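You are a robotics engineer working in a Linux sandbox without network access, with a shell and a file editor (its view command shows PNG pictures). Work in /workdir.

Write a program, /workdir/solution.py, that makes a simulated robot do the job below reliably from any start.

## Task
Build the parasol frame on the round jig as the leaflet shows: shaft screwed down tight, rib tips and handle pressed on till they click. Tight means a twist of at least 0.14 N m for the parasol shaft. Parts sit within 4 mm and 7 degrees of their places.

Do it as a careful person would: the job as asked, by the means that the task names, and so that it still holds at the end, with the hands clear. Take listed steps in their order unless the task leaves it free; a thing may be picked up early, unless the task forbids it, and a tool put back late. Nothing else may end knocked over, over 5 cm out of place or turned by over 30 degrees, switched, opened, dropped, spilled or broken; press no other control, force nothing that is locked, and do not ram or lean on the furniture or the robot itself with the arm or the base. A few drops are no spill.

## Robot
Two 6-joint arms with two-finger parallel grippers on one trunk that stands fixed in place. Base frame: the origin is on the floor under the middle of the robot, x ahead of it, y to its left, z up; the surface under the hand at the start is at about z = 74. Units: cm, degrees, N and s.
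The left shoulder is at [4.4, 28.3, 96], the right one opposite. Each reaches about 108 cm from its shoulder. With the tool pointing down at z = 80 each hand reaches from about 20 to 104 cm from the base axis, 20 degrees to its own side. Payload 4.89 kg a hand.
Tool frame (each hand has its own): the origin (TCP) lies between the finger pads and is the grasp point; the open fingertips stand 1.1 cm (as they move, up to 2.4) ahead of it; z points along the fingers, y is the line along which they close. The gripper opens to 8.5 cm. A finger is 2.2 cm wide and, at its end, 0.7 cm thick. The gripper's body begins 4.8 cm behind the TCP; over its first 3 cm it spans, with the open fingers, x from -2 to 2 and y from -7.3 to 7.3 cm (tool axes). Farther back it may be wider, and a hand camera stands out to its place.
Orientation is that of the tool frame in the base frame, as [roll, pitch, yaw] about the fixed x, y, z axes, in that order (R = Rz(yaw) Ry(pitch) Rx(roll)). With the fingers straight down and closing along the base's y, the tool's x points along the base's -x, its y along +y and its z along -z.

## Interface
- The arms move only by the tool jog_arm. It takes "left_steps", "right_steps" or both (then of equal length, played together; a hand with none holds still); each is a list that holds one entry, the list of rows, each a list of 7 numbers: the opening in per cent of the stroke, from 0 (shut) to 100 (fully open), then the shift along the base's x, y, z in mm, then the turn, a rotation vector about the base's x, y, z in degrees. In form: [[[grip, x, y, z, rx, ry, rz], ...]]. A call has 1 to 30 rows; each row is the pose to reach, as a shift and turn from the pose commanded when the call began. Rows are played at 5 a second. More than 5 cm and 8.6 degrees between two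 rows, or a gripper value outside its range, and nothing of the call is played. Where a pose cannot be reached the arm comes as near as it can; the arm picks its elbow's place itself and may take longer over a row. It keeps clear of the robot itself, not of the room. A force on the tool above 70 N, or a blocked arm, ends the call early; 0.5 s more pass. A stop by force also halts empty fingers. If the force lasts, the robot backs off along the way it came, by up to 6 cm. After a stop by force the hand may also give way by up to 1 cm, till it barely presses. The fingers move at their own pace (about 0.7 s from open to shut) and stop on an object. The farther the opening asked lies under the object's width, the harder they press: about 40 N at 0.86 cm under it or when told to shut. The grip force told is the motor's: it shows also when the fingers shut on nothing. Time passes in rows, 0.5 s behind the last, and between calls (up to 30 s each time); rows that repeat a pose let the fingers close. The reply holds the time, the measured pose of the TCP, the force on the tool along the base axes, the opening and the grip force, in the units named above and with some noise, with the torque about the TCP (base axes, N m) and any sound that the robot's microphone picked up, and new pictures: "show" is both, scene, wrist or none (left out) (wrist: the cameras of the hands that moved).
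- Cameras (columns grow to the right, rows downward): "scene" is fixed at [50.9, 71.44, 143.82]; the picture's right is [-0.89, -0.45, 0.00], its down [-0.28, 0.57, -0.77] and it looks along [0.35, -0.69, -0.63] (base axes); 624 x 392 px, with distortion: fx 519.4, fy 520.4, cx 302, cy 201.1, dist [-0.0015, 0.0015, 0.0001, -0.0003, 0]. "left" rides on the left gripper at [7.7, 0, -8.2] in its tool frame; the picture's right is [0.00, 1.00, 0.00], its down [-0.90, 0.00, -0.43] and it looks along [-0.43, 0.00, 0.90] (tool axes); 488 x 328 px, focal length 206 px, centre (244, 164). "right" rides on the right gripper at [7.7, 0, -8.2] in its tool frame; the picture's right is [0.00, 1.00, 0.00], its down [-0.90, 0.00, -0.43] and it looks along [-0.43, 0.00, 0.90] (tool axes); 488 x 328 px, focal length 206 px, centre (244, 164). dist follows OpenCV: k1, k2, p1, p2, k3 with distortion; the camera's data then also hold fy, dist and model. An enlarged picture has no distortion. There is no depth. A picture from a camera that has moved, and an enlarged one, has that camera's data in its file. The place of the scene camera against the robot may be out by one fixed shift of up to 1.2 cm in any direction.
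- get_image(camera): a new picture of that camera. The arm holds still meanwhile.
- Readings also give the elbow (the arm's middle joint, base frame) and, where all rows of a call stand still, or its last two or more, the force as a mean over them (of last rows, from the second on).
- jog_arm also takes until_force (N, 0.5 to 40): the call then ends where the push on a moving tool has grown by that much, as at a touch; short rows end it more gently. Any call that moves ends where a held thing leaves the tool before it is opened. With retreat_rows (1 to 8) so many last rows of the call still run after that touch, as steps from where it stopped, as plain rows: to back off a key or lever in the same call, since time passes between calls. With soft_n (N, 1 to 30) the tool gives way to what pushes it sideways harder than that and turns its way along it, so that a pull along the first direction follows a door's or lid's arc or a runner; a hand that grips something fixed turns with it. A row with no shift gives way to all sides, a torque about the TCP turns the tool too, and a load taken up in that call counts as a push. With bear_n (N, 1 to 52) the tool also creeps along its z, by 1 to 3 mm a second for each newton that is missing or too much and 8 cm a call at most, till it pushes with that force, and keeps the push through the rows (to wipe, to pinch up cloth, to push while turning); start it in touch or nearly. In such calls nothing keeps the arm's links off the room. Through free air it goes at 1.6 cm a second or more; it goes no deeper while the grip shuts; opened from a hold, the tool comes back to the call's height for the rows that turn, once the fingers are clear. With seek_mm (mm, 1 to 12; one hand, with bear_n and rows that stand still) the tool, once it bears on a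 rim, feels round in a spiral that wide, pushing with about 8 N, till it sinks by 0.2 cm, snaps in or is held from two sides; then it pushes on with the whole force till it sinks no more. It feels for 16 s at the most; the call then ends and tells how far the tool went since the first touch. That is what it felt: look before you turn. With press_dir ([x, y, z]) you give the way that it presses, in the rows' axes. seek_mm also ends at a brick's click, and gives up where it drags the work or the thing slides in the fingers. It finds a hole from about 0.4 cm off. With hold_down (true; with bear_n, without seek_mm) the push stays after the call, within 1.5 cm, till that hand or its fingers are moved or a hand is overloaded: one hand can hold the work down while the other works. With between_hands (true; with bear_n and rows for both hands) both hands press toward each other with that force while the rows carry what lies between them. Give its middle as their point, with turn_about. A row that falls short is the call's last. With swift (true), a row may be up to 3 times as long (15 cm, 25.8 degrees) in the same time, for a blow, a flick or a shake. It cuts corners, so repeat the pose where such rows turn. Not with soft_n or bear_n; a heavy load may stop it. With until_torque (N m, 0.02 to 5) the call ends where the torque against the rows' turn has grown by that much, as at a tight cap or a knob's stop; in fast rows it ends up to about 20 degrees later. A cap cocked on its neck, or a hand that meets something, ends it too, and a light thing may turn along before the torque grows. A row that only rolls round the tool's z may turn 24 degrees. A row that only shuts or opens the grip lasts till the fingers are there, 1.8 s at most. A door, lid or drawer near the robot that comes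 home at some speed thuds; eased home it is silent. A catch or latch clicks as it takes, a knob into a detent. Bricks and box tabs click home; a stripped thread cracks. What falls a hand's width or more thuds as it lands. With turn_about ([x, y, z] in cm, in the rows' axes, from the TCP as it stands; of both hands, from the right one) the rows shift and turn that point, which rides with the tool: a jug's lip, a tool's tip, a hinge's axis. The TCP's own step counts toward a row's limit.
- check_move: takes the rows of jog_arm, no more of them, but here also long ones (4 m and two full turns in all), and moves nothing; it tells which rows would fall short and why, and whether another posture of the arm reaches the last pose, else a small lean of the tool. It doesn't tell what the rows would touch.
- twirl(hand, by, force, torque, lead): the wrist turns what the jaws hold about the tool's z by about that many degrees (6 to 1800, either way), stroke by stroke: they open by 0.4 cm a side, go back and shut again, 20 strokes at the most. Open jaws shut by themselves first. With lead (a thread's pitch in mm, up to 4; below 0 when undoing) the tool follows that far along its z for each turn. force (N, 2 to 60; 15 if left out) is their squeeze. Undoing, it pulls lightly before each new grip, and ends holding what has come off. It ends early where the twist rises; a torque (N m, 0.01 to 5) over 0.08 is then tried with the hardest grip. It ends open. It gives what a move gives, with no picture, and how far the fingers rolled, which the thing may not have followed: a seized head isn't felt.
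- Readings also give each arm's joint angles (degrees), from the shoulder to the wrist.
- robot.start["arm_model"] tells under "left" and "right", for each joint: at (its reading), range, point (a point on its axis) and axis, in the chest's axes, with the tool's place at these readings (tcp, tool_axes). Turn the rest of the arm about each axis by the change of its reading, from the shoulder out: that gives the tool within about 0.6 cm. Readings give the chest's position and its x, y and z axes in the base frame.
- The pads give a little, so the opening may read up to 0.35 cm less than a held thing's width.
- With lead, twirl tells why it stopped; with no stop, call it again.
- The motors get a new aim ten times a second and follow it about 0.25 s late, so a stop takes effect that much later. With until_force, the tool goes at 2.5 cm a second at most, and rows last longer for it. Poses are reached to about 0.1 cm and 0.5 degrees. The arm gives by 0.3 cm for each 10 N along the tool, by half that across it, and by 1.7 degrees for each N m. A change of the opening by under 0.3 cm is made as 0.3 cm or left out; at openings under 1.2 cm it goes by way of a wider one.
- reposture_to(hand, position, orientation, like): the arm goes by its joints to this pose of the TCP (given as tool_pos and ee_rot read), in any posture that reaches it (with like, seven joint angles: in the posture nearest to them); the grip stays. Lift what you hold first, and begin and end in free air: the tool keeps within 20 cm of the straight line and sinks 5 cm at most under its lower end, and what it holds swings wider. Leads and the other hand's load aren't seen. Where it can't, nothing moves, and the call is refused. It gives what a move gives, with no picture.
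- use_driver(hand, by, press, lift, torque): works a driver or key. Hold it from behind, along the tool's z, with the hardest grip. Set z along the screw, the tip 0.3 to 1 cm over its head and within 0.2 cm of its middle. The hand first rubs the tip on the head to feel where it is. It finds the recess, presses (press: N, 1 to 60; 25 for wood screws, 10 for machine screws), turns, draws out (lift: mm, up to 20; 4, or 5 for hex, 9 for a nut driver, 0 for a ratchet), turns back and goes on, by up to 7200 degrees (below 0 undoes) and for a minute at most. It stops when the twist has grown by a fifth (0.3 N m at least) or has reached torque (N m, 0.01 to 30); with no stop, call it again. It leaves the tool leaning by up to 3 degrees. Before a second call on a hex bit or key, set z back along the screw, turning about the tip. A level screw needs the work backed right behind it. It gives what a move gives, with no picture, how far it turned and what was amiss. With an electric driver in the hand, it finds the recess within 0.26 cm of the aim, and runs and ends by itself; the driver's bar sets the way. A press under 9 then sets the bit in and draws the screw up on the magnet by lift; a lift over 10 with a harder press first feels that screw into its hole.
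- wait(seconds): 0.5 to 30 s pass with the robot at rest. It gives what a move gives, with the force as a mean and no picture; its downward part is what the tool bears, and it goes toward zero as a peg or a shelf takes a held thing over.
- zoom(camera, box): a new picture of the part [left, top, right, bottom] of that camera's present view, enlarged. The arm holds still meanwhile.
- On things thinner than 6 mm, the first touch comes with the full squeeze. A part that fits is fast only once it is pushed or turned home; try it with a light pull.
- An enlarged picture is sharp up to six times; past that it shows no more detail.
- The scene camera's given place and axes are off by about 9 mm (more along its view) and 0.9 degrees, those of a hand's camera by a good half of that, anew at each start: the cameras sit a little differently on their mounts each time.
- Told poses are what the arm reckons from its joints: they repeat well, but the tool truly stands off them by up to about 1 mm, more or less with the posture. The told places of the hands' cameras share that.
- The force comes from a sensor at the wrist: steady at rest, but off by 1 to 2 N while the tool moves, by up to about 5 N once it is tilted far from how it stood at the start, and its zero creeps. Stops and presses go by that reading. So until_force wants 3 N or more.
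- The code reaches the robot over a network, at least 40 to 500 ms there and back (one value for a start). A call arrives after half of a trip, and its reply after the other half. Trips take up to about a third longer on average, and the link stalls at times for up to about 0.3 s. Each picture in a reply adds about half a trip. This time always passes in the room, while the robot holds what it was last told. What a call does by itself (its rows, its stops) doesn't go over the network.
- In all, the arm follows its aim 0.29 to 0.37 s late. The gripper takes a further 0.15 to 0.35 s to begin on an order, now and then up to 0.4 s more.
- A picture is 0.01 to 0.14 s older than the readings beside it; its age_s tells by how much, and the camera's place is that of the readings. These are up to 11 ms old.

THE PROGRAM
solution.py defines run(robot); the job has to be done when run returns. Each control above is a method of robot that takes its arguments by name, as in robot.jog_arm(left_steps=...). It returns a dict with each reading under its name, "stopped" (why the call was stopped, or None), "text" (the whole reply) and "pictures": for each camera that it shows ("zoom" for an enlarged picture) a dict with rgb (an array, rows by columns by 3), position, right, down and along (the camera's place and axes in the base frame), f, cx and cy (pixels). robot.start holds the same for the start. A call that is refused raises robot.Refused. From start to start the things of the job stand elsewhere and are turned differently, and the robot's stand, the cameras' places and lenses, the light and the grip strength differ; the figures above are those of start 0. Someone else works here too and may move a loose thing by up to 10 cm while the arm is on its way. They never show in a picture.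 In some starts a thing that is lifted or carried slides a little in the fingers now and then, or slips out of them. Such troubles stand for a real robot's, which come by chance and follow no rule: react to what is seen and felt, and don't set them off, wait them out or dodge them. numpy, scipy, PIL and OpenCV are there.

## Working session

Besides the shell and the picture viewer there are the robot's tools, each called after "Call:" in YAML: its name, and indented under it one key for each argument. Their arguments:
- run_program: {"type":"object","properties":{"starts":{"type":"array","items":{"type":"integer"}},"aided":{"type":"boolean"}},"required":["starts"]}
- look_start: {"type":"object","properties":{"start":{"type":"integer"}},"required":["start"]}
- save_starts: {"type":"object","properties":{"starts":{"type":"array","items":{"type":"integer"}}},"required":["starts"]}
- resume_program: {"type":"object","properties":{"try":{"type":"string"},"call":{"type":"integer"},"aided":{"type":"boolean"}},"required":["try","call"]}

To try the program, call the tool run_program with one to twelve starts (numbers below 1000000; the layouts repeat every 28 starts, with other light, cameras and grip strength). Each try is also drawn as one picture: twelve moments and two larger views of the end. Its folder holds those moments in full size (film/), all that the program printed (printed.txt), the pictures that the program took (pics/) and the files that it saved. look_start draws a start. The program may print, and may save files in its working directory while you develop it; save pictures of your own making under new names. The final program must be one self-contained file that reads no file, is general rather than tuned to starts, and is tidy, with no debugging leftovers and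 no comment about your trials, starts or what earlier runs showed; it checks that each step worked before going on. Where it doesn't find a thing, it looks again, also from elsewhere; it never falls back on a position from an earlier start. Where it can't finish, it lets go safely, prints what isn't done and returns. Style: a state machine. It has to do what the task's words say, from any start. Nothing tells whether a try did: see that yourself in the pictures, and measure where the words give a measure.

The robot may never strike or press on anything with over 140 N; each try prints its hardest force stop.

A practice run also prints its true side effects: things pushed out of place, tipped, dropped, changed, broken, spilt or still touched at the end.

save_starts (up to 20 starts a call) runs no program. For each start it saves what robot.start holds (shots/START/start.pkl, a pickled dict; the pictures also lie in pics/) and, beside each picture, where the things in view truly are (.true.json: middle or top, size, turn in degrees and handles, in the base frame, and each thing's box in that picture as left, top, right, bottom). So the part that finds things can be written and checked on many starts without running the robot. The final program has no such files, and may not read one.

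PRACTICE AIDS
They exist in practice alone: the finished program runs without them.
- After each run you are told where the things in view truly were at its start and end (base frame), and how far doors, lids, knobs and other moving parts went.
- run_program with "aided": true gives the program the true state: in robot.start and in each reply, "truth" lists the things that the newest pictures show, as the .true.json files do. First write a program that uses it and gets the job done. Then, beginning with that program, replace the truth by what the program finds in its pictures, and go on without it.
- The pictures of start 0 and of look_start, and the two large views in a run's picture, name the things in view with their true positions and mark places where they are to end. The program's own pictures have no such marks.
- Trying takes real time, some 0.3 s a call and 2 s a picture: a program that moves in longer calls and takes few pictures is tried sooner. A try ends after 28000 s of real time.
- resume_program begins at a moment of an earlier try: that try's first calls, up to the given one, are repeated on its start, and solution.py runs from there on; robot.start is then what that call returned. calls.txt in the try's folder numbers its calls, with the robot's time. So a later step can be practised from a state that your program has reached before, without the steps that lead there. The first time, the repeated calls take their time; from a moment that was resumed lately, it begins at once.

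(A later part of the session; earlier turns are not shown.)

Call:
run_program:
  starts: [123,124,125,52,53,79,72,70,71,73,75,76]

```text
start 123: the program ran to its end; ended at 2186 s after 828 calls; force stops 0; side effects: none; picture: runs/028_start123/film.png
truly, at the start (base frame, cm): red crown middle [91.4, -31.1, 76.8], turned 86.0 degrees; parasol rib middle [83.1, 31.1, 78.2], turned -5.0 degrees; parasol rib middle [82.8, 28.0, 78.2], turned -5.0 degrees; parasol rib middle [82.6, 24.9, 78.2], turned -5.0 degrees; parasol rib middle [82.3, 21.8, 78.2], turned -5.0 degrees; parasol rib middle [82.1, 18.7, 78.2], turned -5.0 degrees; parasol rib middle [81.8, 15.6, 78.2], turned -5.0 degrees; keeper disc middle [94.4, -60.4, 74.4], turned -85.0 degrees; red runner middle [88.3, -37.7, 75.6], turned -101.0 degrees; red rib tip middle [79.8, -36.7, 75.2], turned -119.0 degrees; red rib tip middle [78.3, -39.4, 75.2], turned -119.0 degrees; red rib tip middle [76.8, -42.1, 75.2], turned -119.0 degrees; red rib tip middle [75.3, -44.8, 75.2], turned -119.0 degrees; red rib tip middle [73.7, -47.5, 75.2], turned -119.0 degrees; red rib tip middle [72.2, -50.2, 75.2], turned -119.0 degrees; parasol shaft middle [105.5, -49.9, 81.9], turned -80.0 degrees
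truly, at the end (base frame, cm): red crown middle [87.2, -14.0, 78.4], turned 150.0 degrees; parasol rib middle [95.8, -18.9, 80.7], turned -30.0 degrees; parasol rib middle [87.2, -4.2, 80.7], turned 90.0 degrees; parasol rib middle [95.7, -9.1, 80.7], turned 30.0 degrees; parasol rib middle [87.2, -23.8, 80.7], turned -90.0 degrees; parasol rib middle [78.7, -9.1, 80.7], turned 150.0 degrees; parasol rib middle [78.8, -18.9, 80.7], turned -150.0 degrees; keeper disc middle [87.2, -14.0, 79.5], turned 93.0 degrees; red runner middle [87.2, -14.0, 85.5], turned -108.0 degrees; red rib tip middle [87.1, 4.5, 82.8], turned -5.0 degrees; red rib tip middle [87.2, -32.6, 82.8], turned -179.0 degrees; red rib tip middle [103.3, -23.2, 82.8], turned -107.0 degrees; red rib tip middle [103.3, -4.7, 82.8], turned -80.0 degrees; red rib tip middle [71.1, -4.8, 82.7], turned 60.0 degrees; parasol shaft middle [87.2, -14.0, 87.4], turned 30.0 degrees; red handle middle [87.2, -14.0, 95.3], turned -159.0 degrees
The parasol frame is built.
t 2186.3 calls 828 cpu 198 MB 299

start 124: the program ran to its end; ended at 1587 s after 583 calls; force stops 0; side effects: none; picture: runs/028_start124/film.png
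truly, at the start (base frame, cm): red crown middle [68.1, -21.7, 76.8], turned -10.0 degrees; parasol rib middle [95.3, 33.9, 78.2], turned -31.0 degrees; parasol rib middle [93.7, 31.3, 78.2], turned -31.0 degrees; parasol rib middle [92.1, 28.6, 78.2], turned -31.0 degrees; parasol rib middle [90.5, 26.0, 78.2], turned -31.0 degrees; parasol rib middle [88.9, 23.3, 78.2], turned -31.0 degrees; parasol rib middle [87.3, 20.7, 78.2], turned -31.0 degrees; keeper disc middle [80.1, -21.4, 74.4], turned 78.0 degrees; red runner middle [82.8, -57.8, 75.6], turned -138.0 degrees; red rib tip middle [66.6, -31.7, 75.2], turned -91.0 degrees; red rib tip middle [66.6, -34.7, 75.2], turned -91.0 degrees; red rib tip middle [66.5, -37.8, 75.2], turned -91.0 degrees; red rib tip middle [66.5, -40.9, 75.2], turned -91.0 degrees; red rib tip middle [66.4, -44.0, 75.2], turned -91.0 degrees; red rib tip middle [66.4, -47.1, 75.2], turned -91.0 degrees; parasol shaft middle [88.9, -37.2, 81.9], turned -90.0 degrees
truly, at the end (base frame, cm): red crown middle [82.2, -4.0, 78.4], turned -30.0 degrees; parasol rib middle [73.6, 1.0, 80.7], turned 150.0 degrees; parasol rib middle [82.2, 5.8, 80.7], turned 90.0 degrees; parasol rib middle [73.7, -9.0, 80.7], turned -150.0 degrees; parasol rib middle [90.8, -8.9, 80.7], turned -30.0 degrees; parasol rib middle [90.8, 0.9, 80.7], turned 30.0 degrees; parasol rib middle [82.3, -13.8, 80.7], turned -90.0 degrees; keeper disc middle [78.4, -8.7, 75.6], turned 41.0 degrees; red runner middle [82.8, -57.8, 75.6], turned -138.0 degrees; red rib tip middle [66.6, -31.7, 75.2], turned -91.0 degrees; red rib tip middle [66.6, -34.7, 75.2], turned -91.0 degrees; red rib tip middle [66.5, -37.8, 75.2], turned -91.0 degrees; red rib tip middle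 [66.5, -40.9, 75.2], turned -91.0 degrees; red rib tip middle [66.4, -44.0, 75.2], turned -91.0 degrees; red rib tip middle [66.4, -47.1, 75.2], turned -91.0 degrees; parasol shaft middle [88.9, -37.2, 81.9], turned -90.0 degrees
INSERT: the right arm stopped on its way: stopped in row 4 (right hand): the held thing left the tool; the commanded pose is now the measured one
NUDGE: no hand reaches the keeper disc
NUDGE: no hand reaches the keeper disc
NUDGE: no hand reaches the keeper disc
NUDGE: no hand reaches the keeper disc
NUDGE: no hand reaches the keeper disc
NUDGE: no hand reaches the keeper disc
NUDGE: no hand reaches the keeper disc
Not done: keeper disc, shaft, runner, handle, rib tip, rib tip, rib tip, rib tip, rib tip, rib tip, tightening the shaft
t 1586.4 calls 583 cpu 496 MB 336

start 125: the program ran to its end; ended at 2546 s after 957 calls; force stops 0; side effects: none; picture: runs/028_start125/film.png
truly, at the start (base frame, cm): red crown middle [91.8, -29.9, 76.8], turned 100.0 degrees; parasol rib middle [83.3, 33.5, 78.2], turned -4.0 degrees; parasol rib middle [83.1, 30.4, 78.2], turned -4.0 degrees; parasol rib middle [82.9, 27.3, 78.2], turned -4.0 degrees; parasol rib middle [82.7, 24.3, 78.2], turned -4.0 degrees; parasol rib middle [82.5, 21.2, 78.2], turned -4.0 degrees; parasol rib middle [82.3, 18.1, 78.2], turned -4.0 degrees; keeper disc middle [79.6, -25.4, 74.4], turned 106.0 degrees; red runner middle [87.8, -22.9, 75.6], turned -121.0 degrees; red rib tip middle [71.8, -26.9, 75.2], turned -90.0 degrees; red rib tip middle [71.8, -30.0, 75.2], turned -90.0 degrees; red rib tip middle [71.8, -33.1, 75.2], turned -90.0 degrees; red rib tip middle [71.8, -36.2, 75.2], turned -90.0 degrees; red rib tip middle [71.9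, -39.3, 75.2], turned -90.0 degrees; red rib tip middle [71.9, -42.4, 75.2], turned -90.0 degrees; parasol shaft middle [102.5, -26.0, 81.9], turned -121.0 degrees
truly, at the end (base frame, cm): red crown middle [87.2, 1.0, 78.4], turned 90.0 degrees; parasol rib middle [78.7, -3.9, 80.7], turned -150.0 degrees; parasol rib middle [87.2, -8.8, 80.7], turned -90.0 degrees; parasol rib middle [95.8, -3.9, 80.7], turned -30.0 degrees; parasol rib middle [87.2, 10.8, 80.7], turned 90.0 degrees; parasol rib middle [78.7, 5.8, 80.7], turned 150.0 degrees; parasol rib middle [95.7, 5.9, 80.7], turned 30.0 degrees; keeper disc middle [87.2, 0.9, 79.5], turned -33.0 degrees; red runner middle [87.3, 1.0, 85.5], turned -159.0 degrees; red rib tip middle [87.1, 19.5, 82.8], turned -11.0 degrees; red rib tip middle [103.2, 10.4, 82.8], turned -72.0 degrees; red rib tip middle [103.4, -8.2, 82.8], turned -102.0 degrees; red rib tip middle [71.2, -8.3, 82.7], turned 120.0 degrees; red rib tip middle [87.1, -17.6, 82.8], turned -175.0 degrees; red rib tip middle [71.1, 10.2, 82.7], turned 55.0 degrees; parasol shaft middle [87.2, 1.0, 87.4], turned -88.0 degrees
PICK: the rib tip is not where it was seen
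The parasol frame is built.
t 2546.4 calls 957 cpu 206 MB 309

start 52: the program ran to its end; ended at 1888 s after 733 calls; force stops 0; side effects: none; picture: runs/028_start52/film.png
truly, at the start (base frame, cm): red crown middle [78.1, -23.5, 76.8], turned 60.0 degrees; parasol rib middle [81.0, 27.1, 78.2], turned 4.0 degrees; parasol rib middle [81.2, 24.0, 78.2], turned 4.0 degrees; parasol rib middle [81.5, 20.9, 78.2], turned 4.0 degrees; parasol rib middle [81.7, 17.8, 78.2], turned 4.0 degrees; parasol rib middle [81.9, 14.7, 78.2], turned 4.0 degrees; parasol rib middle [82.2, 11.6, 78.2], turned 4.0 degrees; keeper disc middle [92.7, -26.8, 74.4], turned -70.0 degrees; red runner middle [86.5, -18.6, 75.6], turned -166.0 degrees; red rib tip middle [72.3, -33.3, 75.2], turned -88.0 degrees; red rib tip middle [72.4, -36.4, 75.2], turned -88.0 degrees; red rib tip middle [72.5, -39.5, 75.2], turned -88.0 degrees; red rib tip middle [72.6, -42.6, 75.2], turned -88.0 degrees; red rib tip middle [72.6, -45.7, 75.2], turned -88.0 degrees; red rib tip middle [72.7, -48.8, 75.2], turned -88.0 degrees; parasol shaft middle [102.4, -41.5, 81.9], turned -124.0 degrees
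truly, at the end (base frame, cm): red crown middle [87.2, -4.0, 78.4], turned -90.0 degrees; parasol rib middle [87.2, 5.8, 80.7], turned 90.0 degrees; parasol rib middle [78.7, -9.0, 80.7], turned -150.0 degrees; parasol rib middle [95.8, -8.9, 80.7], turned -30.0 degrees; parasol rib middle [95.7, 0.8, 80.7], turned 30.0 degrees; parasol rib middle [87.2, -13.8, 80.7], turned -90.0 degrees; parasol rib middle [78.7, 0.9, 80.7], turned 150.0 degrees; keeper disc middle [87.2, -4.0, 79.5], turned -13.0 degrees; red runner middle [87.2, -4.1, 85.5], turned -68.0 degrees; red rib tip middle [103.4, -13.2, 82.8], turned -107.0 degrees; red rib tip middle [104.2, 4.8, 82.1], turned -122.0 degrees; red rib tip middle [72.1, -39.5, 75.2], turned -87.0 degrees; red rib tip middle [72.2, -42.6, 75.2], turned -87.0 degrees; red rib tip middle [72.4, -45.7, 75.2], turned -87.0 degrees; red rib tip middle [72.5, -48.8, 75.2], turned -87.0 degrees; parasol shaft middle [87.2, -4.0, 87.4], turned -55.0 degrees
SURVEY: a leaflet is not in sight
PRESS: the rib tip has not clicked
PLAN: no grasp brings the rib tip to its place
PLAN: no grasp brings the rib tip to its place
PLAN: no grasp brings the rib tip to its place
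PLAN: no grasp brings the rib tip to its place
PLAN: no grasp brings the rib tip to its place
PLAN: no grasp brings the rib tip to its place
PLAN: no grasp brings the rib tip to its place
Not done: rib tip, rib tip, rib tip, rib tip, rib tip
t 1888.0 calls 733 cpu 163 MB 273

start 53: the program ran to its end; ended at 2792 s after 969 calls; force stops 0; side effects: none; picture: runs/028_start53/film.png
truly, at the start (base frame, cm): red crown middle [93.3, -27.6, 76.8], turned 59.0 degrees; parasol rib middle [84.4, 24.1, 78.2], turned 11.0 degrees; parasol rib middle [85.0, 21.0, 78.2], turned 11.0 degrees; parasol rib middle [85.6, 18.0, 78.2], turned 11.0 degrees; parasol rib middle [86.2, 15.0, 78.2], turned 11.0 degrees; parasol rib middle [86.8, 11.9, 78.2], turned 11.0 degrees; parasol rib middle [87.5, 8.9, 78.2], turned 11.0 degrees; keeper disc middle [70.4, -9.3, 74.4], turned 123.0 degrees; red runner middle [71.2, -20.8, 75.6], turned 110.0 degrees; red rib tip middle [71.7, -31.6, 75.2], turned -60.0 degrees; red rib tip middle [73.2, -34.3, 75.2], turned -60.0 degrees; red rib tip middle [74.8, -37.0, 75.2], turned -60.0 degrees; red rib tip middle [76.3, -39.6, 75.2], turned -60.0 degrees; red rib tip middle [77.9, -42.3, 75.2], turned -60.0 degrees; red rib tip middle [79.4, -45.0, 75.2], turned -60.0 degrees; parasol shaft middle [92.1, -50.8, 81.9], turned -67.0 degrees
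truly, at the end (base frame, cm): red crown middle [87.2, -9.0, 78.4], turned -30.0 degrees; parasol rib middle [78.8, -13.9, 80.7], turned -150.0 degrees; parasol rib middle [78.7, -4.1, 80.7], turned 151.0 degrees; parasol rib middle [95.7, -13.9, 80.7], turned -30.0 degrees; parasol rib middle [95.7, -4.1, 80.7], turned 30.0 degrees; parasol rib middle [87.2, -18.8, 80.7], turned -90.0 degrees; parasol rib middle [87.2, 0.8, 80.7], turned 91.0 degrees; keeper disc middle [87.2, -9.0, 79.5], turned -54.0 degrees; red runner middle [87.2, -9.0, 85.5], turned 89.0 degrees; red rib tip middle [103.3, 0.3, 82.8], turned -79.0 degrees; red rib tip middle [71.1, 0.2, 82.7], turned 66.0 degrees; red rib tip middle [71.2, -18.3, 82.7], turned 121.0 degrees; red rib tip middle [87.2, 9.5, 82.8], turned -5.0 degrees; red rib tip middle [87.3, -27.6, 82.8], turned -179.0 degrees; red rib tip middle [103.3, -18.3, 82.8], turned -108.0 degrees; parasol shaft middle [87.2, -9.0, 87.4], turned -3.0 degrees
PICK: the rib has left the fingers
INSERT: the rib does not go in
The parasol frame is built.
t 2792.2 calls 969 cpu 218 MB 325

start 79: the program ran to its end; ended at 2384 s after 894 calls; force stops 0; side effects: none; picture: runs/028_start79/film.png
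truly, at the start (base frame, cm): red crown middle [84.2, -54.0, 76.8], turned -86.0 degrees; parasol rib middle [85.6, 31.0, 78.2], turned -8.0 degrees; parasol rib middle [85.2, 28.0, 78.2], turned -8.0 degrees; parasol rib middle [84.8, 24.9, 78.2], turned -8.0 degrees; parasol rib middle [84.4, 21.8, 78.2], turned -8.0 degrees; parasol rib middle [83.9, 18.8, 78.2], turned -8.0 degrees; parasol rib middle [83.5, 15.7, 78.2], turned -8.0 degrees; keeper disc middle [82.1, -46.7, 74.4], turned 164.0 degrees; red runner middle [89.0, -17.6, 75.6], turned 19.0 degrees; red rib tip middle [69.9, -33.8, 75.2], turned -89.0 degrees; red rib tip middle [70.0, -36.9, 75.2], turned -89.0 degrees; red rib tip middle [70.1, -40.0, 75.2], turned -89.0 degrees; red rib tip middle [70.1, -43.1, 75.2], turned -89.0 degrees; red rib tip middle [70.2, -46.2, 75.2], turned -89.0 degrees; red rib tip middle [70.2, -49.3, 75.2], turned -89.0 degrees; parasol shaft middle [94.8, -37.9, 81.9], turned -90.0 degrees
truly, at the end (base frame, cm): red crown middle [82.2, -4.0, 78.4], turned 90.0 degrees; parasol rib middle [90.7, 0.9, 80.7], turned 30.0 degrees; parasol rib middle [90.7, -8.9, 80.7], turned -30.0 degrees; parasol rib middle [82.2, -13.8, 80.7], turned -90.0 degrees; parasol rib middle [82.2, 5.8, 80.7], turned 90.0 degrees; parasol rib middle [73.8, -8.9, 80.7], turned -150.0 degrees; parasol rib middle [73.7, 0.9, 80.7], turned 150.0 degrees; keeper disc middle [82.3, -4.0, 79.5], turned -59.0 degrees; red runner middle [82.3, -4.0, 85.5], turned 26.0 degrees; red rib tip middle [98.3, 5.4, 82.8], turned -71.0 degrees; red rib tip middle [98.3, -13.2, 82.8], turned -114.0 degrees; red rib tip middle [82.2, 14.6, 82.8], turned -5.0 degrees; red rib tip middle [66.2,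 5.3, 82.7], turned 60.0 degrees; red rib tip middle [82.2, -22.5, 82.8], turned -180.0 degrees; red rib tip middle [66.2, -13.3, 82.7], turned 120.0 degrees; parasol shaft middle [82.2, -4.0, 87.4], turned -87.0 degrees
PICK: the fingers closed to 0.00 cm on the rib tip, which is 1.0 cm wide
The parasol frame is built.
t 2383.8 calls 894 cpu 198 MB 309

start 72: the program ran to its end; ended at 2224 s after 857 calls; force stops 0; side effects: none; picture: runs/028_start72/film.png
truly, at the start (base frame, cm): red crown middle [80.4, -13.1, 76.8], turned 23.0 degrees; parasol rib middle [74.9, 34.1, 78.2], turned 25.0 degrees; parasol rib middle [76.2, 31.3, 78.2], turned 25.0 degrees; parasol rib middle [77.5, 28.5, 78.2], turned 25.0 degrees; parasol rib middle [78.8, 25.6, 78.2], turned 25.0 degrees; parasol rib middle [80.1, 22.8, 78.2], turned 25.0 degrees; parasol rib middle [81.4, 20.0, 78.2], turned 25.0 degrees; keeper disc middle [109.4, -27.3, 74.4], turned -60.0 degrees; red runner middle [78.2, -19.5, 75.6], turned -108.0 degrees; red rib tip middle [76.9, -27.0, 75.2], turned -89.0 degrees; red rib tip middle [77.0, -30.1, 75.2], turned -89.0 degrees; red rib tip middle [77.0, -33.2, 75.2], turned -89.0 degrees; red rib tip middle [77.1, -36.3, 75.2], turned -89.0 degrees; red rib tip middle [77.1, -39.4, 75.2], turned -89.0 degrees; red rib tip middle [77.1, -42.5, 75.2], turned -89.0 degrees; parasol shaft middle [97.8, -25.7, 81.9], turned -53.0 degrees
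truly, at the end (base frame, cm): red crown middle [82.2, 1.0, 78.4], turned -150.0 degrees; parasol rib middle [90.8, -3.9, 80.7], turned -30.0 degrees; parasol rib middle [82.2, -8.8, 80.7], turned -90.0 degrees; parasol rib middle [90.7, 6.0, 80.7], turned 30.0 degrees; parasol rib middle [73.8, -3.9, 80.7], turned -150.0 degrees; parasol rib middle [82.2, 10.8, 80.7], turned 90.0 degrees; parasol rib middle [73.7, 5.8, 80.7], turned 151.0 degrees; keeper disc middle [82.2, 1.0, 79.5], turned -21.0 degrees; red runner middle [82.2, 0.9, 85.5], turned 165.0 degrees; red rib tip middle [98.2, 10.4, 82.8], turned -65.0 degrees; red rib tip middle [82.2, -17.6, 82.8], turned 180.0 degrees; red rib tip middle [98.4, -8.2, 82.8], turned -113.0 degrees; red rib tip middle [82.1, 19.5, 82.8], turned -5.0 degrees; red rib tip middle [66.2, -8.3, 82.7], turned 121.0 degrees; red rib tip middle [66.1, 10.1, 82.7], turned 61.0 degrees; parasol shaft middle [82.2, 1.0, 87.4], turned -59.0 degrees
The parasol frame is built.
t 2224.1 calls 857 cpu 191 MB 278

start 70: the program ran to its end; ended at 2590 s after 914 calls; force stops 0; side effects: none; picture: runs/028_start70/film.png
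truly, at the start (base frame, cm): red crown middle [76.1, -31.2, 76.8], turned -73.0 degrees; parasol rib middle [87.9, 16.5, 78.2], turned -7.0 degrees; parasol rib middle [87.5, 13.4, 78.2], turned -7.0 degrees; parasol rib middle [87.1, 10.4, 78.2], turned -7.0 degrees; parasol rib middle [86.7, 7.3, 78.2], turned -7.0 degrees; parasol rib middle [86.3, 4.2, 78.2], turned -7.0 degrees; parasol rib middle [85.9, 1.1, 78.2], turned -7.0 degrees; keeper disc middle [88.3, -53.0, 74.4], turned -180.0 degrees; red runner middle [68.2, -26.4, 75.6], turned 117.0 degrees; red rib tip middle [72.8, -43.5, 75.2], turned -89.0 degrees; red rib tip middle [72.9, -46.6, 75.2], turned -89.0 degrees; red rib tip middle [72.9, -49.7, 75.2], turned -89.0 degrees; red rib tip middle [73.0, -52.8, 75.2], turned -89.0 degrees; red rib tip middle [73.1, -55.9, 75.2], turned -89.0 degrees; red rib tip middle [73.1, -59.0, 75.2], turned -89.0 degrees; parasol shaft middle [89.5, -43.3, 81.9], turned -127.0 degrees
truly, at the end (base frame, cm): red crown middle [87.2, -14.0, 78.4], turned -90.0 degrees; parasol rib middle [95.7, -18.9, 80.7], turned -30.0 degrees; parasol rib middle [95.7, -9.1, 80.7], turned 30.0 degrees; parasol rib middle [87.2, -4.2, 80.7], turned 90.0 degrees; parasol rib middle [78.7, -18.9, 80.7], turned -150.0 degrees; parasol rib middle [87.2, -23.8, 80.7], turned -90.0 degrees; parasol rib middle [78.7, -9.2, 80.7], turned 150.0 degrees; keeper disc middle [87.2, -14.0, 79.5], turned -179.0 degrees; red runner middle [87.3, -14.1, 85.5], turned 112.0 degrees; red rib tip middle [103.3, -23.3, 82.8], turned -11.0 degrees; red rib tip middle [103.3, -4.7, 82.8], turned -79.0 degrees; red rib tip middle [87.1, 4.5, 82.8], turned -5.0 degrees; red rib tip middle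 [87.3, -32.6, 82.8], turned -180.0 degrees; red rib tip middle [71.2, -23.3, 82.7], turned 120.0 degrees; red rib tip middle [71.2, -4.8, 82.7], turned 51.0 degrees; parasol shaft middle [87.2, -14.0, 87.4], turned 102.0 degrees
The parasol frame is built.
t 2589.4 calls 914 cpu 176 MB 276

start 71: the program ran to its end; ended at 2304 s after 929 calls; force stops 0; side effects: none; picture: runs/028_start71/film.png
truly, at the start (base frame, cm): red crown middle [81.7, -29.3, 76.8], turned -106.0 degrees; parasol rib middle [75.7, 31.9, 78.2], turned 23.0 degrees; parasol rib middle [76.9, 29.0, 78.2], turned 23.0 degrees; parasol rib middle [78.1, 26.1, 78.2], turned 23.0 degrees; parasol rib middle [79.3, 23.3, 78.2], turned 23.0 degrees; parasol rib middle [80.5, 20.4, 78.2], turned 23.0 degrees; parasol rib middle [81.7, 17.5, 78.2], turned 23.0 degrees; keeper disc middle [68.8, -21.3, 74.4], turned -126.0 degrees; red runner middle [100.1, -43.6, 75.6], turned 13.0 degrees; red rib tip middle [66.1, -32.1, 75.2], turned -74.0 degrees; red rib tip middle [67.0, -35.1, 75.2], turned -74.0 degrees; red rib tip middle [67.8, -38.1, 75.2], turned -74.0 degrees; red rib tip middle [68.7, -41.0, 75.2], turned -74.0 degrees; red rib tip middle [69.5, -44.0, 75.2], turned -74.0 degrees; red rib tip middle [70.4, -47.0, 75.2], turned -74.0 degrees; parasol shaft middle [84.6, -50.1, 81.9], turned -81.0 degrees
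truly, at the end (base frame, cm): red crown middle [82.2, -9.0, 78.4], turned 150.0 degrees; parasol rib middle [82.2, 0.8, 80.7], turned 90.0 degrees; parasol rib middle [73.8, -13.9, 80.7], turned -150.0 degrees; parasol rib middle [73.8, -4.1, 80.7], turned 150.0 degrees; parasol rib middle [90.7, -13.9, 80.7], turned -30.0 degrees; parasol rib middle [90.7, -4.1, 80.7], turned 30.0 degrees; parasol rib middle [82.2, -18.8, 80.7], turned -90.0 degrees; keeper disc middle [82.2, -9.0, 79.5], turned 80.0 degrees; red runner middle [82.2, -9.0, 85.5], turned 112.0 degrees; red rib tip middle [98.3, 0.4, 82.8], turned -71.0 degrees; red rib tip middle [66.1, 0.2, 82.7], turned -152.0 degrees; red rib tip middle [98.3, -18.3, 82.8], turned -114.0 degrees; red rib tip middle [82.2, -27.5, 82.8], turned -179.0 degrees; red rib tip middle [82.2, 9.6, 82.8], turned 1.0 degrees; red rib tip middle [66.2, -18.3, 82.7], turned 120.0 degrees; parasol shaft middle [82.2, -9.0, 87.4], turned 14.0 degrees
INSERT: the right arm stopped on its way: stopped in row 4 (right hand): the held thing left the tool; the commanded pose is now the measured one
The parasol frame is built.
t 2303.7 calls 929 cpu 168 MB 308

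start 73: the program ran to its end; ended at 2448 s after 915 calls; force stops 0; side effects: none; picture: runs/028_start73/film.png
truly, at the start (base frame, cm): red crown middle [81.1, -21.9, 76.8], turned -124.0 degrees; parasol rib middle [93.3, 34.0, 78.2], turned -36.0 degrees; parasol rib middle [91.4, 31.5, 78.2], turned -36.0 degrees; parasol rib middle [89.6, 29.0, 78.2], turned -36.0 degrees; parasol rib middle [87.8, 26.5, 78.2], turned -36.0 degrees; parasol rib middle [86.0, 23.9, 78.2], turned -36.0 degrees; parasol rib middle [84.1, 21.4, 78.2], turned -36.0 degrees; keeper disc middle [69.0, -12.8, 74.4], turned -14.0 degrees; red runner middle [80.4, -30.1, 75.6], turned 153.0 degrees; red rib tip middle [71.1, -29.7, 75.2], turned -78.0 degrees; red rib tip middle [71.8, -32.7, 75.2], turned -78.0 degrees; red rib tip middle [72.5, -35.8, 75.2], turned -78.0 degrees; red rib tip middle [73.1, -38.8, 75.2], turned -78.0 degrees; red rib tip middle [73.8, -41.8, 75.2], turned -78.0 degrees; red rib tip middle [74.4, -44.9, 75.2], turned -78.0 degrees; parasol shaft middle [89.4, -43.4, 81.9], turned -87.0 degrees
truly, at the end (base frame, cm): red crown middle [82.2, -4.0, 78.4], turned 150.0 degrees; parasol rib middle [82.2, 5.8, 80.7], turned 90.0 degrees; parasol rib middle [90.7, 0.9, 80.7], turned 30.0 degrees; parasol rib middle [82.2, -13.8, 80.7], turned -90.0 degrees; parasol rib middle [73.8, 0.9, 80.7], turned 151.0 degrees; parasol rib middle [73.7, -8.9, 80.7], turned -150.0 degrees; parasol rib middle [90.7, -8.9, 80.7], turned -30.0 degrees; keeper disc middle [82.2, -4.0, 79.5], turned -112.0 degrees; red runner middle [82.3, -4.0, 85.5], turned -78.0 degrees; red rib tip middle [82.2, -22.6, 82.8], turned -180.0 degrees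; red rib tip middle [98.3, -13.3, 82.8], turned -114.0 degrees; red rib tip middle [66.1, -13.2, 82.7], turned 120.0 degrees; red rib tip middle [98.3, 5.3, 82.8], turned -65.0 degrees; red rib tip middle [66.2, 5.2, 82.7], turned 60.0 degrees; red rib tip middle [82.2, 14.5, 82.8], turned -5.0 degrees; parasol shaft middle [82.2, -4.0, 87.4], turned -132.0 degrees
The parasol frame is built.
t 2447.6 calls 915 cpu 207 MB 274

start 75: the program ran to its end; ended at 1787 s after 700 calls; force stops 0; side effects: none; picture: runs/028_start75/film.png
truly, at the start (base frame, cm): red crown middle [73.6, -33.7, 76.8], turned 129.0 degrees; parasol rib middle [78.3, 22.0, 78.2], turned -8.0 degrees; parasol rib middle [77.9, 18.9, 78.2], turned -8.0 degrees; parasol rib middle [77.5, 15.8, 78.2], turned -8.0 degrees; parasol rib middle [77.1, 12.8, 78.2], turned -8.0 degrees; parasol rib middle [76.7, 9.7, 78.2], turned -8.0 degrees; parasol rib middle [76.3, 6.6, 78.2], turned -8.0 degrees; keeper disc middle [84.9, -44.3, 74.4], turned -134.0 degrees; red runner middle [78.0, -26.5, 75.6], turned 146.0 degrees; red rib tip middle [71.5, -43.2, 75.2], turned -79.0 degrees; red rib tip middle [72.1, -46.3, 75.2], turned -79.0 degrees; red rib tip middle [72.7, -49.3, 75.2], turned -79.0 degrees; red rib tip middle [73.3, -52.4, 75.2], turned -79.0 degrees; red rib tip middle [73.9, -55.4, 75.2], turned -79.0 degrees; red rib tip middle [74.5, -58.5, 75.2], turned -79.0 degrees; parasol shaft middle [96.5, -55.3, 81.9], turned -105.0 degrees
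truly, at the end (base frame, cm): red crown middle [87.2, -14.0, 78.4], turned -150.0 degrees; parasol rib middle [97.8, -7.7, 80.7], turned -148.0 degrees; parasol rib middle [78.6, -9.1, 80.7], turned 150.0 degrees; parasol rib middle [95.8, -18.9, 80.7], turned -30.0 degrees; parasol rib middle [87.1, -4.2, 80.7], turned 90.0 degrees; parasol rib middle [78.7, -18.9, 80.7], turned -150.0 degrees; parasol rib middle [76.3, 6.6, 78.2], turned -7.0 degrees; keeper disc middle [84.9, -44.3, 74.4], turned -134.0 degrees; red runner middle [78.0, -26.5, 75.6], turned 146.0 degrees; red rib tip middle [71.5, -43.2, 75.2], turned -79.0 degrees; red rib tip middle [72.1, -46.3, 75.2], turned -79.0 degrees; red rib tip middle [72.7, -49.3, 75.2], turned -79.0 degrees; red rib tip middle [73.3, -52.4, 75.2], turned -79.0 degrees; red rib tip middle [73.9, -55.4, 75.2], turned -79.0 degrees; red rib tip middle [74.5, -58.5, 75.2], turned -79.0 degrees; parasol shaft middle [96.5, -55.3, 81.9], turned -105.0 degrees
INSERT: the rib has left the fingers
PICK: the rib is not where it was seen
PLAN: a rib is not in sight
PLAN: a rib is not in sight
PICK: the fingers closed to 0.00 cm on the rib, which is 0.4 cm wide
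PICK: the rib is not where it was seen
PICK: the rib is not where it was seen
PICK: the rib is not where it was seen
PICK: the rib is not where it was seen
PICK: the rib is not where it was seen
PICK: the rib is not where it was seen
Not done: rib, rib, keeper disc, shaft, runner, handle, rib tip, rib tip, rib tip, rib tip, rib tip, rib tip, tightening the shaft
t 1787.3 calls 700 cpu 367 MB 458

start 76: the program ran to its end; ended at 2415 s after 928 calls; force stops 0; side effects: none; picture: runs/028_start76/film.png
truly, at the start (base frame, cm): red crown middle [78.5, -54.1, 76.8], turned -30.0 degrees; parasol rib middle [71.3, 33.8, 78.2], turned 12.0 degrees; parasol rib middle [72.0, 30.8, 78.2], turned 12.0 degrees; parasol rib middle [72.6, 27.8, 78.2], turned 12.0 degrees; parasol rib middle [73.2, 24.7, 78.2], turned 12.0 degrees; parasol rib middle [73.8, 21.7, 78.2], turned 12.0 degrees; parasol rib middle [74.5, 18.7, 78.2], turned 12.0 degrees; keeper disc middle [88.8, -19.8, 74.4], turned -101.0 degrees; red runner middle [75.8, -38.6, 75.6], turned -80.0 degrees; red rib tip middle [67.7, -28.9, 75.2], turned -83.0 degrees; red rib tip middle [68.1, -31.9, 75.2], turned -83.0 degrees; red rib tip middle [68.5, -35.0, 75.2], turned -83.0 degrees; red rib tip middle [68.9, -38.1, 75.2], turned -83.0 degrees; red rib tip middle [69.3, -41.2, 75.2], turned -83.0 degrees; red rib tip middle [69.7, -44.2, 75.2], turned -83.0 degrees; parasol shaft middle [90.1, -45.5, 81.9], turned -110.0 degrees
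truly, at the end (base frame, cm): red crown middle [82.2, -4.0, 78.4], turned 30.0 degrees; parasol rib middle [73.7, -8.9, 80.7], turned -150.0 degrees; parasol rib middle [82.2, 5.8, 80.7], turned 90.0 degrees; parasol rib middle [82.2, -13.8, 80.7], turned -90.0 degrees; parasol rib middle [73.8, 0.9, 80.7], turned 150.0 degrees; parasol rib middle [90.7, 1.0, 80.7], turned 30.0 degrees; parasol rib middle [90.8, -8.9, 80.7], turned -30.0 degrees; keeper disc middle [82.3, -4.0, 79.5], turned 34.0 degrees; red runner middle [82.3, -4.0, 85.5], turned -178.0 degrees; red rib tip middle [66.2, -13.3, 82.7], turned 120.0 degrees; red rib tip middle [98.4, -13.2, 82.8], turned -114.0 degrees; red rib tip middle [82.2, 14.5, 82.8], turned -6.0 degrees; red rib tip middle [98.2, 5.4, 82.8], turned -64.0 degrees; red rib tip middle [82.2, -22.6, 82.8], turned 180.0 degrees; red rib tip middle [66.2, 5.2, 82.7], turned 60.0 degrees; parasol shaft middle [82.2, -4.0, 87.4], turned 61.0 degrees
The parasol frame is built.
t 2414.6 calls 928 cpu 190 MB 273
```

```bash
cd /workdir && n=$(grep -n "has not clicked" runs/028_start52/trace.txt | cut -d: -f1); sed -n $((n-56)),$((n+22))p runs/028_start52/trace.txt | sed 's/ M \[[^]]*\]//; s/  */ /g' | cut -c1-130; grep -v "^     \|fit " runs/028_start52/trace.txt | tail -42 | head -20| cut -c1-130
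```

```text
 663 l 3 [103.96, 7.14, 84.72] F [-0.3, -2.1, -0.5] w 1.04 37.7 
 664 l 3 [103.92, 7.27, 84.84] F [0.0, -1.9, 0.1] w 1.04 37.7 
 665 l 3 [103.94, 7.16, 84.82] F [0.5, -2.1, 0.5] w 1.04 37.8 
 666 l 22 uf [103.25, 6.86, 84.51] F [1.3, -0.9, 0.9] w 1.04 37.8 stopped in row 11 (left hand): the force on the tool changed by 
 667 l 4 uf [103.87, 7.22, 84.79] F [0.1, -2.7, -0.4] w 1.04 37.1 
 668 l 3 [104.02, 7.03, 84.69] F [-0.5, -1.8, 0.2] w 1.04 37.5 
 669 l 21 uf [103.32, 6.72, 84.49] F [1.5, -1.5, 0.4] w 1.04 37.6 stopped in row 11 (left hand): the force on the tool changed by 
 670 l 4 uf [103.99, 7.05, 84.74] F [-0.3, -1.9, -0.5] w 1.04 37.4 
 671 zoom left pic 150
 672 r 8 [94.07, -8.12, 106.72] F [-1.5, -0.2, 0.3] w 1.92 0.1 
 673 zoom right pic 151
 fit rib tip sup 0.96 seen 1.11 d [-0.01 0. -0.01 -0.08 0.22 -0. ]
 fit jig sup 0.14 seen 0.02 d [ 0. 0. 0. -0. -0. 0.]
 fit crown sup 0.00 seen 0.00 d [ 0. 0. -0. 0. -0. 0.]
 fit rib sup 0.51 seen 0.41 d [ 0.02 -0.03 -0.01 -0.11 0.11 -0.04]
 fit rib tip sup 0.97 seen 1.12 d [-0.07 -0. -0.07 -0.15 1.54 0. ]
 fit rib tip sup 0.97 seen 1.13 d [-0.03 -0. 0.02 -0.1 0.27 -0. ]
 hold d [-0.07 -0. -0.07 -0.15 1.54 0. ]
 674 l 3 [103.95, 7.28, 84.67] F [0.5, -2.1, 0.7] w 1.04 38.2 
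 675 l 3 [104.09, 7.29, 84.6] F [0.0, -2.4, -0.3] w 1.04 38.1 
 676 l 3 [103.97, 7.26, 84.63] F [0.5, -2.4, 0.0] w 1.04 37.7 
 677 l 22 uf [103.23, 6.92, 84.32] F [1.6, -1.2, 0.6] w 1.04 38.0 stopped in row 11 (left hand): the force on the tool changed by 
 678 l 4 uf [103.87, 7.26, 84.62] F [-0.1, -2.0, 0.0] w 1.04 38.6 
 679 l 3 [104.01, 7.16, 84.84] F [0.4, -1.6, 0.6] w 1.04 38.1 
 680 l 22 uf [103.23, 6.73, 84.58] F [2.1, -1.7, 0.1] w 1.04 37.5 stopped in row 12 (left hand): the force on the tool changed by 
 681 l 4 uf [103.88, 7.06, 84.84] F [0.1, -1.3, -0.6] w 1.04 37.9 
 682 l 3 [104.14, 7.14, 84.57] F [-0.2, -2.2, -0.8] w 1.04 37.9 
 683 l 3 [104.13, 7.12, 84.58] F [0.2, -1.8, 0.3] w 1.04 37.2 
 684 l 22 uf [102.25, 6.06, 83.71] F [1.6, -1.4, 0.0] w 1.04 37.9 
PRESS call 684 t 1799.1
 685 l 3 [102.23, 5.99, 83.71] F [4.0, -0.8, 0.8] w 1.04 37.1 
 686 l 3 [102.18, 6.04, 83.71] F [6.3, 0.3, 1.9] w 1.04 37.9 
 687 l 3 [102.15, 6.06, 83.66] F [8.8, 1.2, 2.7] w 1.04 37.7 
 688 l 3 [102.14, 6.05, 83.67] F [10.9, 2.4, 3.2] w 1.04 38.5 
 689 l 3 [102.11, 6.05, 83.69] F [15.5, 4.0, 4.7] w 1.04 37.4 
 690 l 3 [102.12, 6.02, 83.69] F [18.0, 5.8, 5.9] w 1.04 37.6 
 691 l 3 [102.12, 6.01, 83.7] F [19.5, 7.5, 6.7] w 1.04 37.8 
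 692 l 3 [102.11, 6.03, 83.69] F [23.1, 8.2, 6.8] w 1.04 37.7 
 693 l 3 [102.12, 6.02, 83.67] F [25.3, 9.9, 7.5] w 1.04 37.5 
 694 l 3 [102.05, 5.92, 83.52] F [26.0, 8.9, 7.6] w 1.04 37.4 
 695 l 3 [101.94, 5.89, 83.57] F [28.3, 8.7, 7.7] w 1.04 37.9 
 696 l 3 [101.82, 5.78, 83.52] F [27.4, 8.7, 8.2] w 1.04 37.9 
 697 l 3 [101.67, 5.69, 83.47] F [28.2, 7.7, 7.6] w 1.04 38.0 
 698 l 3 [101.5, 5.59, 83.35] F [26.2, 6.7, 7.2] w 1.0 38.1 
 699 l 3 [101.28, 5.44, 83.27] F [24.3, 5.7, 8.2] w 0.88 38.1 
 700 l 3 [101.25, 5.46, 83.28] F [28.1, 5.4, 9.3] w 0.88 38.2 
 701 l 3 [101.22, 5.45, 83.31] F [30.9, 4.6, 9.9] w 0.92 38.1 
 702 l 3 [100.29, 4.61, 82.54] F [7.2, -5.5, 2.0] w 0.92 37.7 
 SHORT [-1.27 0.06 -0.33 -0.16 -1.56 0. ] t: 1824.3 left_tool_pos: [100.29, 4.61, 82.54] left_ee_rot: [-134.8, 22.1, -150.0] left_
 703 zoom left pic 152
 704 zoom right pic 153
 fit rib tip sup 0.08 seen 0.42 d [ 0. 0.01 -0. 0.01 0.03 0. ]
 fit rib tip sup 0.13 seen 0.44 d [ 0.06 0.02 -0.09 0. 0.41 0. ]
 fit rib tip sup 0.45 seen 0.74 d [-0.03 0.01 0.04 0. 0.8 0. ]
 hold d [ 0.78 -0.01 0.56 0. 9.17 0.03]
 705 l 7 uf [101.77, 5.65, 83.28] F [0.6, -4.1, -0.2] w 0.92 37.4 
 !! the rib tip has not clicked
RECOVER call 705 t 1828.7
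 706 l 9 uf [101.82, 5.71, 86.27] F [-0.3, -1.6, -0.6] w 0.92 37.7 
INSPECT call 706 t 1831.4
 707 zoom left pic 154
 708 r 10 [95.83, -5.77, 99.17] F [-1.8, 0.1, 0.2] w 1.92 0.1 
 709 zoom right pic 155
 fit rib tip sup 0.42 seen 1.03 d [-0.01 0.01 0.01 -0.01 -0.15 -0. ]
 fit rib tip sup 0.43 seen 1.03 d [-0.05 0. 0.03 -0.01 -0.19 -0. ]
 fit rib tip sup 0.77 seen 1.08 d [-0.03 0. 0.01 0.01 0.64 -0. ]
 hold d [-1.46 0.01 0.58 0.01 44.12 0.12]
PLAN call 709 t 1834.9
 !! no grasp brings the rib tip to its place
RECOVER call 709 t 1834.9
INSPECT call 709 t 1834.9
 710 zoom left pic 156
 711 r 10 [96.82, -8.14, 92.77] F [-2.6, -0.3, 1.0] w 1.92 0.1 
 712 r 8 [95.2, -4.99, 87.97] F [-1.6, -0.4, 0.7] w 1.92 0.1 
 713 zoom right pic 157
 fit rib tip sup 0.79 seen 1.19 d [ 0. 0.02 0. -0.03 0.17 0.01]
 fit rib tip sup 0.79 seen 1.19 d [ 0.02 0.02 0.03 -0.07 0.53 0.04]
 fit rib tip sup 0.79 seen 1.19 d [ 0.01 -0.01 0. 0.08 -0.35 0.04]
 hold d [ 0. 0.02 0. -0.03 0.17 0.01]
  hold d [-0.07 -0.   -0.07 -0.15  1.54  0.  ]
PRESS call 684 t 1799.1
  SHORT [-1.27  0.06 -0.33 -0.16 -1.56  0.  ] t: 1824.3 left_tool_pos: [100.29, 4.61, 82.54] left_ee_rot: [-134.8, 22.1, -150.0] l
  hold d [ 0.78 -0.01  0.56  0.    9.17  0.03]
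  !! the rib tip has not clicked
RECOVER call 705 t 1828.7
INSPECT call 706 t 1831.4
  hold d [-1.46  0.01  0.58  0.01 44.12  0.12]
PLAN call 709 t 1834.9
  !! no grasp brings the rib tip to its place
RECOVER call 709 t 1834.9
INSPECT call 709 t 1834.9
  hold d [ 0.    0.02  0.   -0.03  0.17  0.01]
PLAN call 713 t 1843.9
  !! no grasp brings the rib tip to its place
RECOVER call 713 t 1843.9
INSPECT call 713 t 1843.9
  hold d [ 0.01  0.01  0.01 -0.01  0.18  0.01]
PLAN call 716 t 1849.6
  !! no grasp brings the rib tip to its place
```

```bash
cd /workdir && tools/tr 028_start52 640 663 | cut -c1-120; cat tools/sf.py; OMP_NUM_THREADS=1 python3 tools/sf.py 4 1 028_start52 "146 147 148 149 150 151 152 153 154 155 156 157"
```

```text
 640 l 9 uf [80.38 -25.34 82.63] F [.9 -1.8 -.4] w 2.57 17.9
 641 l 9 uf [75.41 -10.38 87.54] F [1.4 -.7 -1.3] w 2.57 18.1
 642 l 8 uf [76.31 -1.79 87.74] F [.8 -.6 -1.3] w 2.57 18.2
 643 l 11 uf [88.2 14.77 88.19] F [1.1 -1.5 -1.0] w 2.57 18.0
 644 l 11 uf [92.01 35.74 80.2] F [.3 -.8 -.3] w 2.57 17.7
 645 l 9 uf [92.04 35.76 77.23] F [.7 -.6 -.7] w 2.57 18.2
 646 l 17 uf [92.03 35.73 76.88] F [.4 -.2 .3] w 2.57 18.1 stopped in row 9 (left hand): the force on the tool changed b
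 647 l 3 [92.03 35.73 76.88] F [.5 .0 -.1] w 3.52 .0
 648 l 7 [92.05 35.81 81.04] F [.8 .5 -1.2] w 3.52 .0
PLAN call 648 t 1713.3
 leg left rib tip w 1.0 c .8 lean .0 49.0 [91.87 37.09 74.43] [102.19 4.61 82.24]
PICK call 648 t 1713.3
 649 l 17 [92.54 35.89 80.72] F [.6 -.3 -1.2] w 1.92 .1
 650 zoom left pic 147
 fit rib tip sup .98 seen 1.00 d [-.02 -.12 .06 .4 . -. ]
 fit rib tip sup .90 seen 1.00 d [ . . .16 .06 .01 -. ]
 651 l 11 uf [92.58 35.73 76.86] F [.5 -.3 .1] w 1.92 .1
 652 l 3 [92.47 35.69 76.77] F [.9 -.2 .7] w 1.92 .1
 653 l 14 uf [92.45 35.72 76.45] F [1.0 -.6 .6] w 1.92 .1 stopped in row 11 (left hand): the force on the tool changed b
 654 l 3 [92.44 35.72 76.47] F [1.0 -1.0 .1] w 1.04 37.8
 655 l 9 uf [92.44 35.71 79.92] F [1.1 -.1 -.5] w 1.04 37.7
HOVER call 655 t 1729.8
INSERT call 655 t 1729.8
 656 l 18 uf [103.83 7.17 84.88] F [.3 -2.0 -.3] w 1.04 37.7
 657 zoom left pic 148
 658 r 28 [94.35 -6.58 96.39] F [-1.9 -.6 .7] w 1.92 .0
 659 zoom right pic 149
 fit rib tip sup .95 seen 1.10 d [-.03 -.01 -.02 -.02 .38 . ]
 fit jig sup .00 seen .00 d [ . -. . -. . .]
 fit crown sup .00 seen .00 d [ . . -. . -. .]
 fit rib sup .52 seen .34 d [ .1 -.02 -.01 -.03 .31 -.32]
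 fit rib tip sup .96 seen 1.12 d [-.16 -.02 -.14 -.1 2.82 . ]
 fit rib tip sup .96 seen 1.12 d [ .06 .02 -.02 .07 -.72 -. ]
 hold d [-.03 -.01 -.02 -.02 .38 . ]
 660 l 3 [103.95 7.19 84.69] F [.6 -2.4 -.2] w 1.04 38.1
 661 l 22 uf [103.32 6.82 84.43] F [2.5 -1.9 .0] w 1.04 38.0 stopped in row 11 (left hand): the force on the tool change
 662 l 4 uf [103.96 7.15 84.72] F [-.2 -2.3 -.4] w 1.04 37.5
 663 l 3 [103.96 7.14 84.72] F [-.3 -2.1 -.5] w 1.04 37.7
# sf.py cols scale RUN "idx" [RUN "idx" ...] : logged views with their final fits
exec(open('/workdir/dev/off.py').read())
ims=[]
for run,idx in zip(sys.argv[3::2],sys.argv[4::2]):
    D,V=load(run); L=D['log']
    for i in map(int,idx.split()):
        f=L[i].get('fits') or L[min(i+1,len(L)-1)].get('fits') or [[]]
        ims.append(show(V[i],[Thing(KINDS[n],p) for n,p in f[-1 if L[i]['tag']!='pick' else 0]],2,label=f'{run[-2:]}/{i} {V[i].tag} {V[i].side}'))
mont(ims,'/workdir/tmp/m.png',int(sys.argv[1]),float(sys.argv[2])/2)
```

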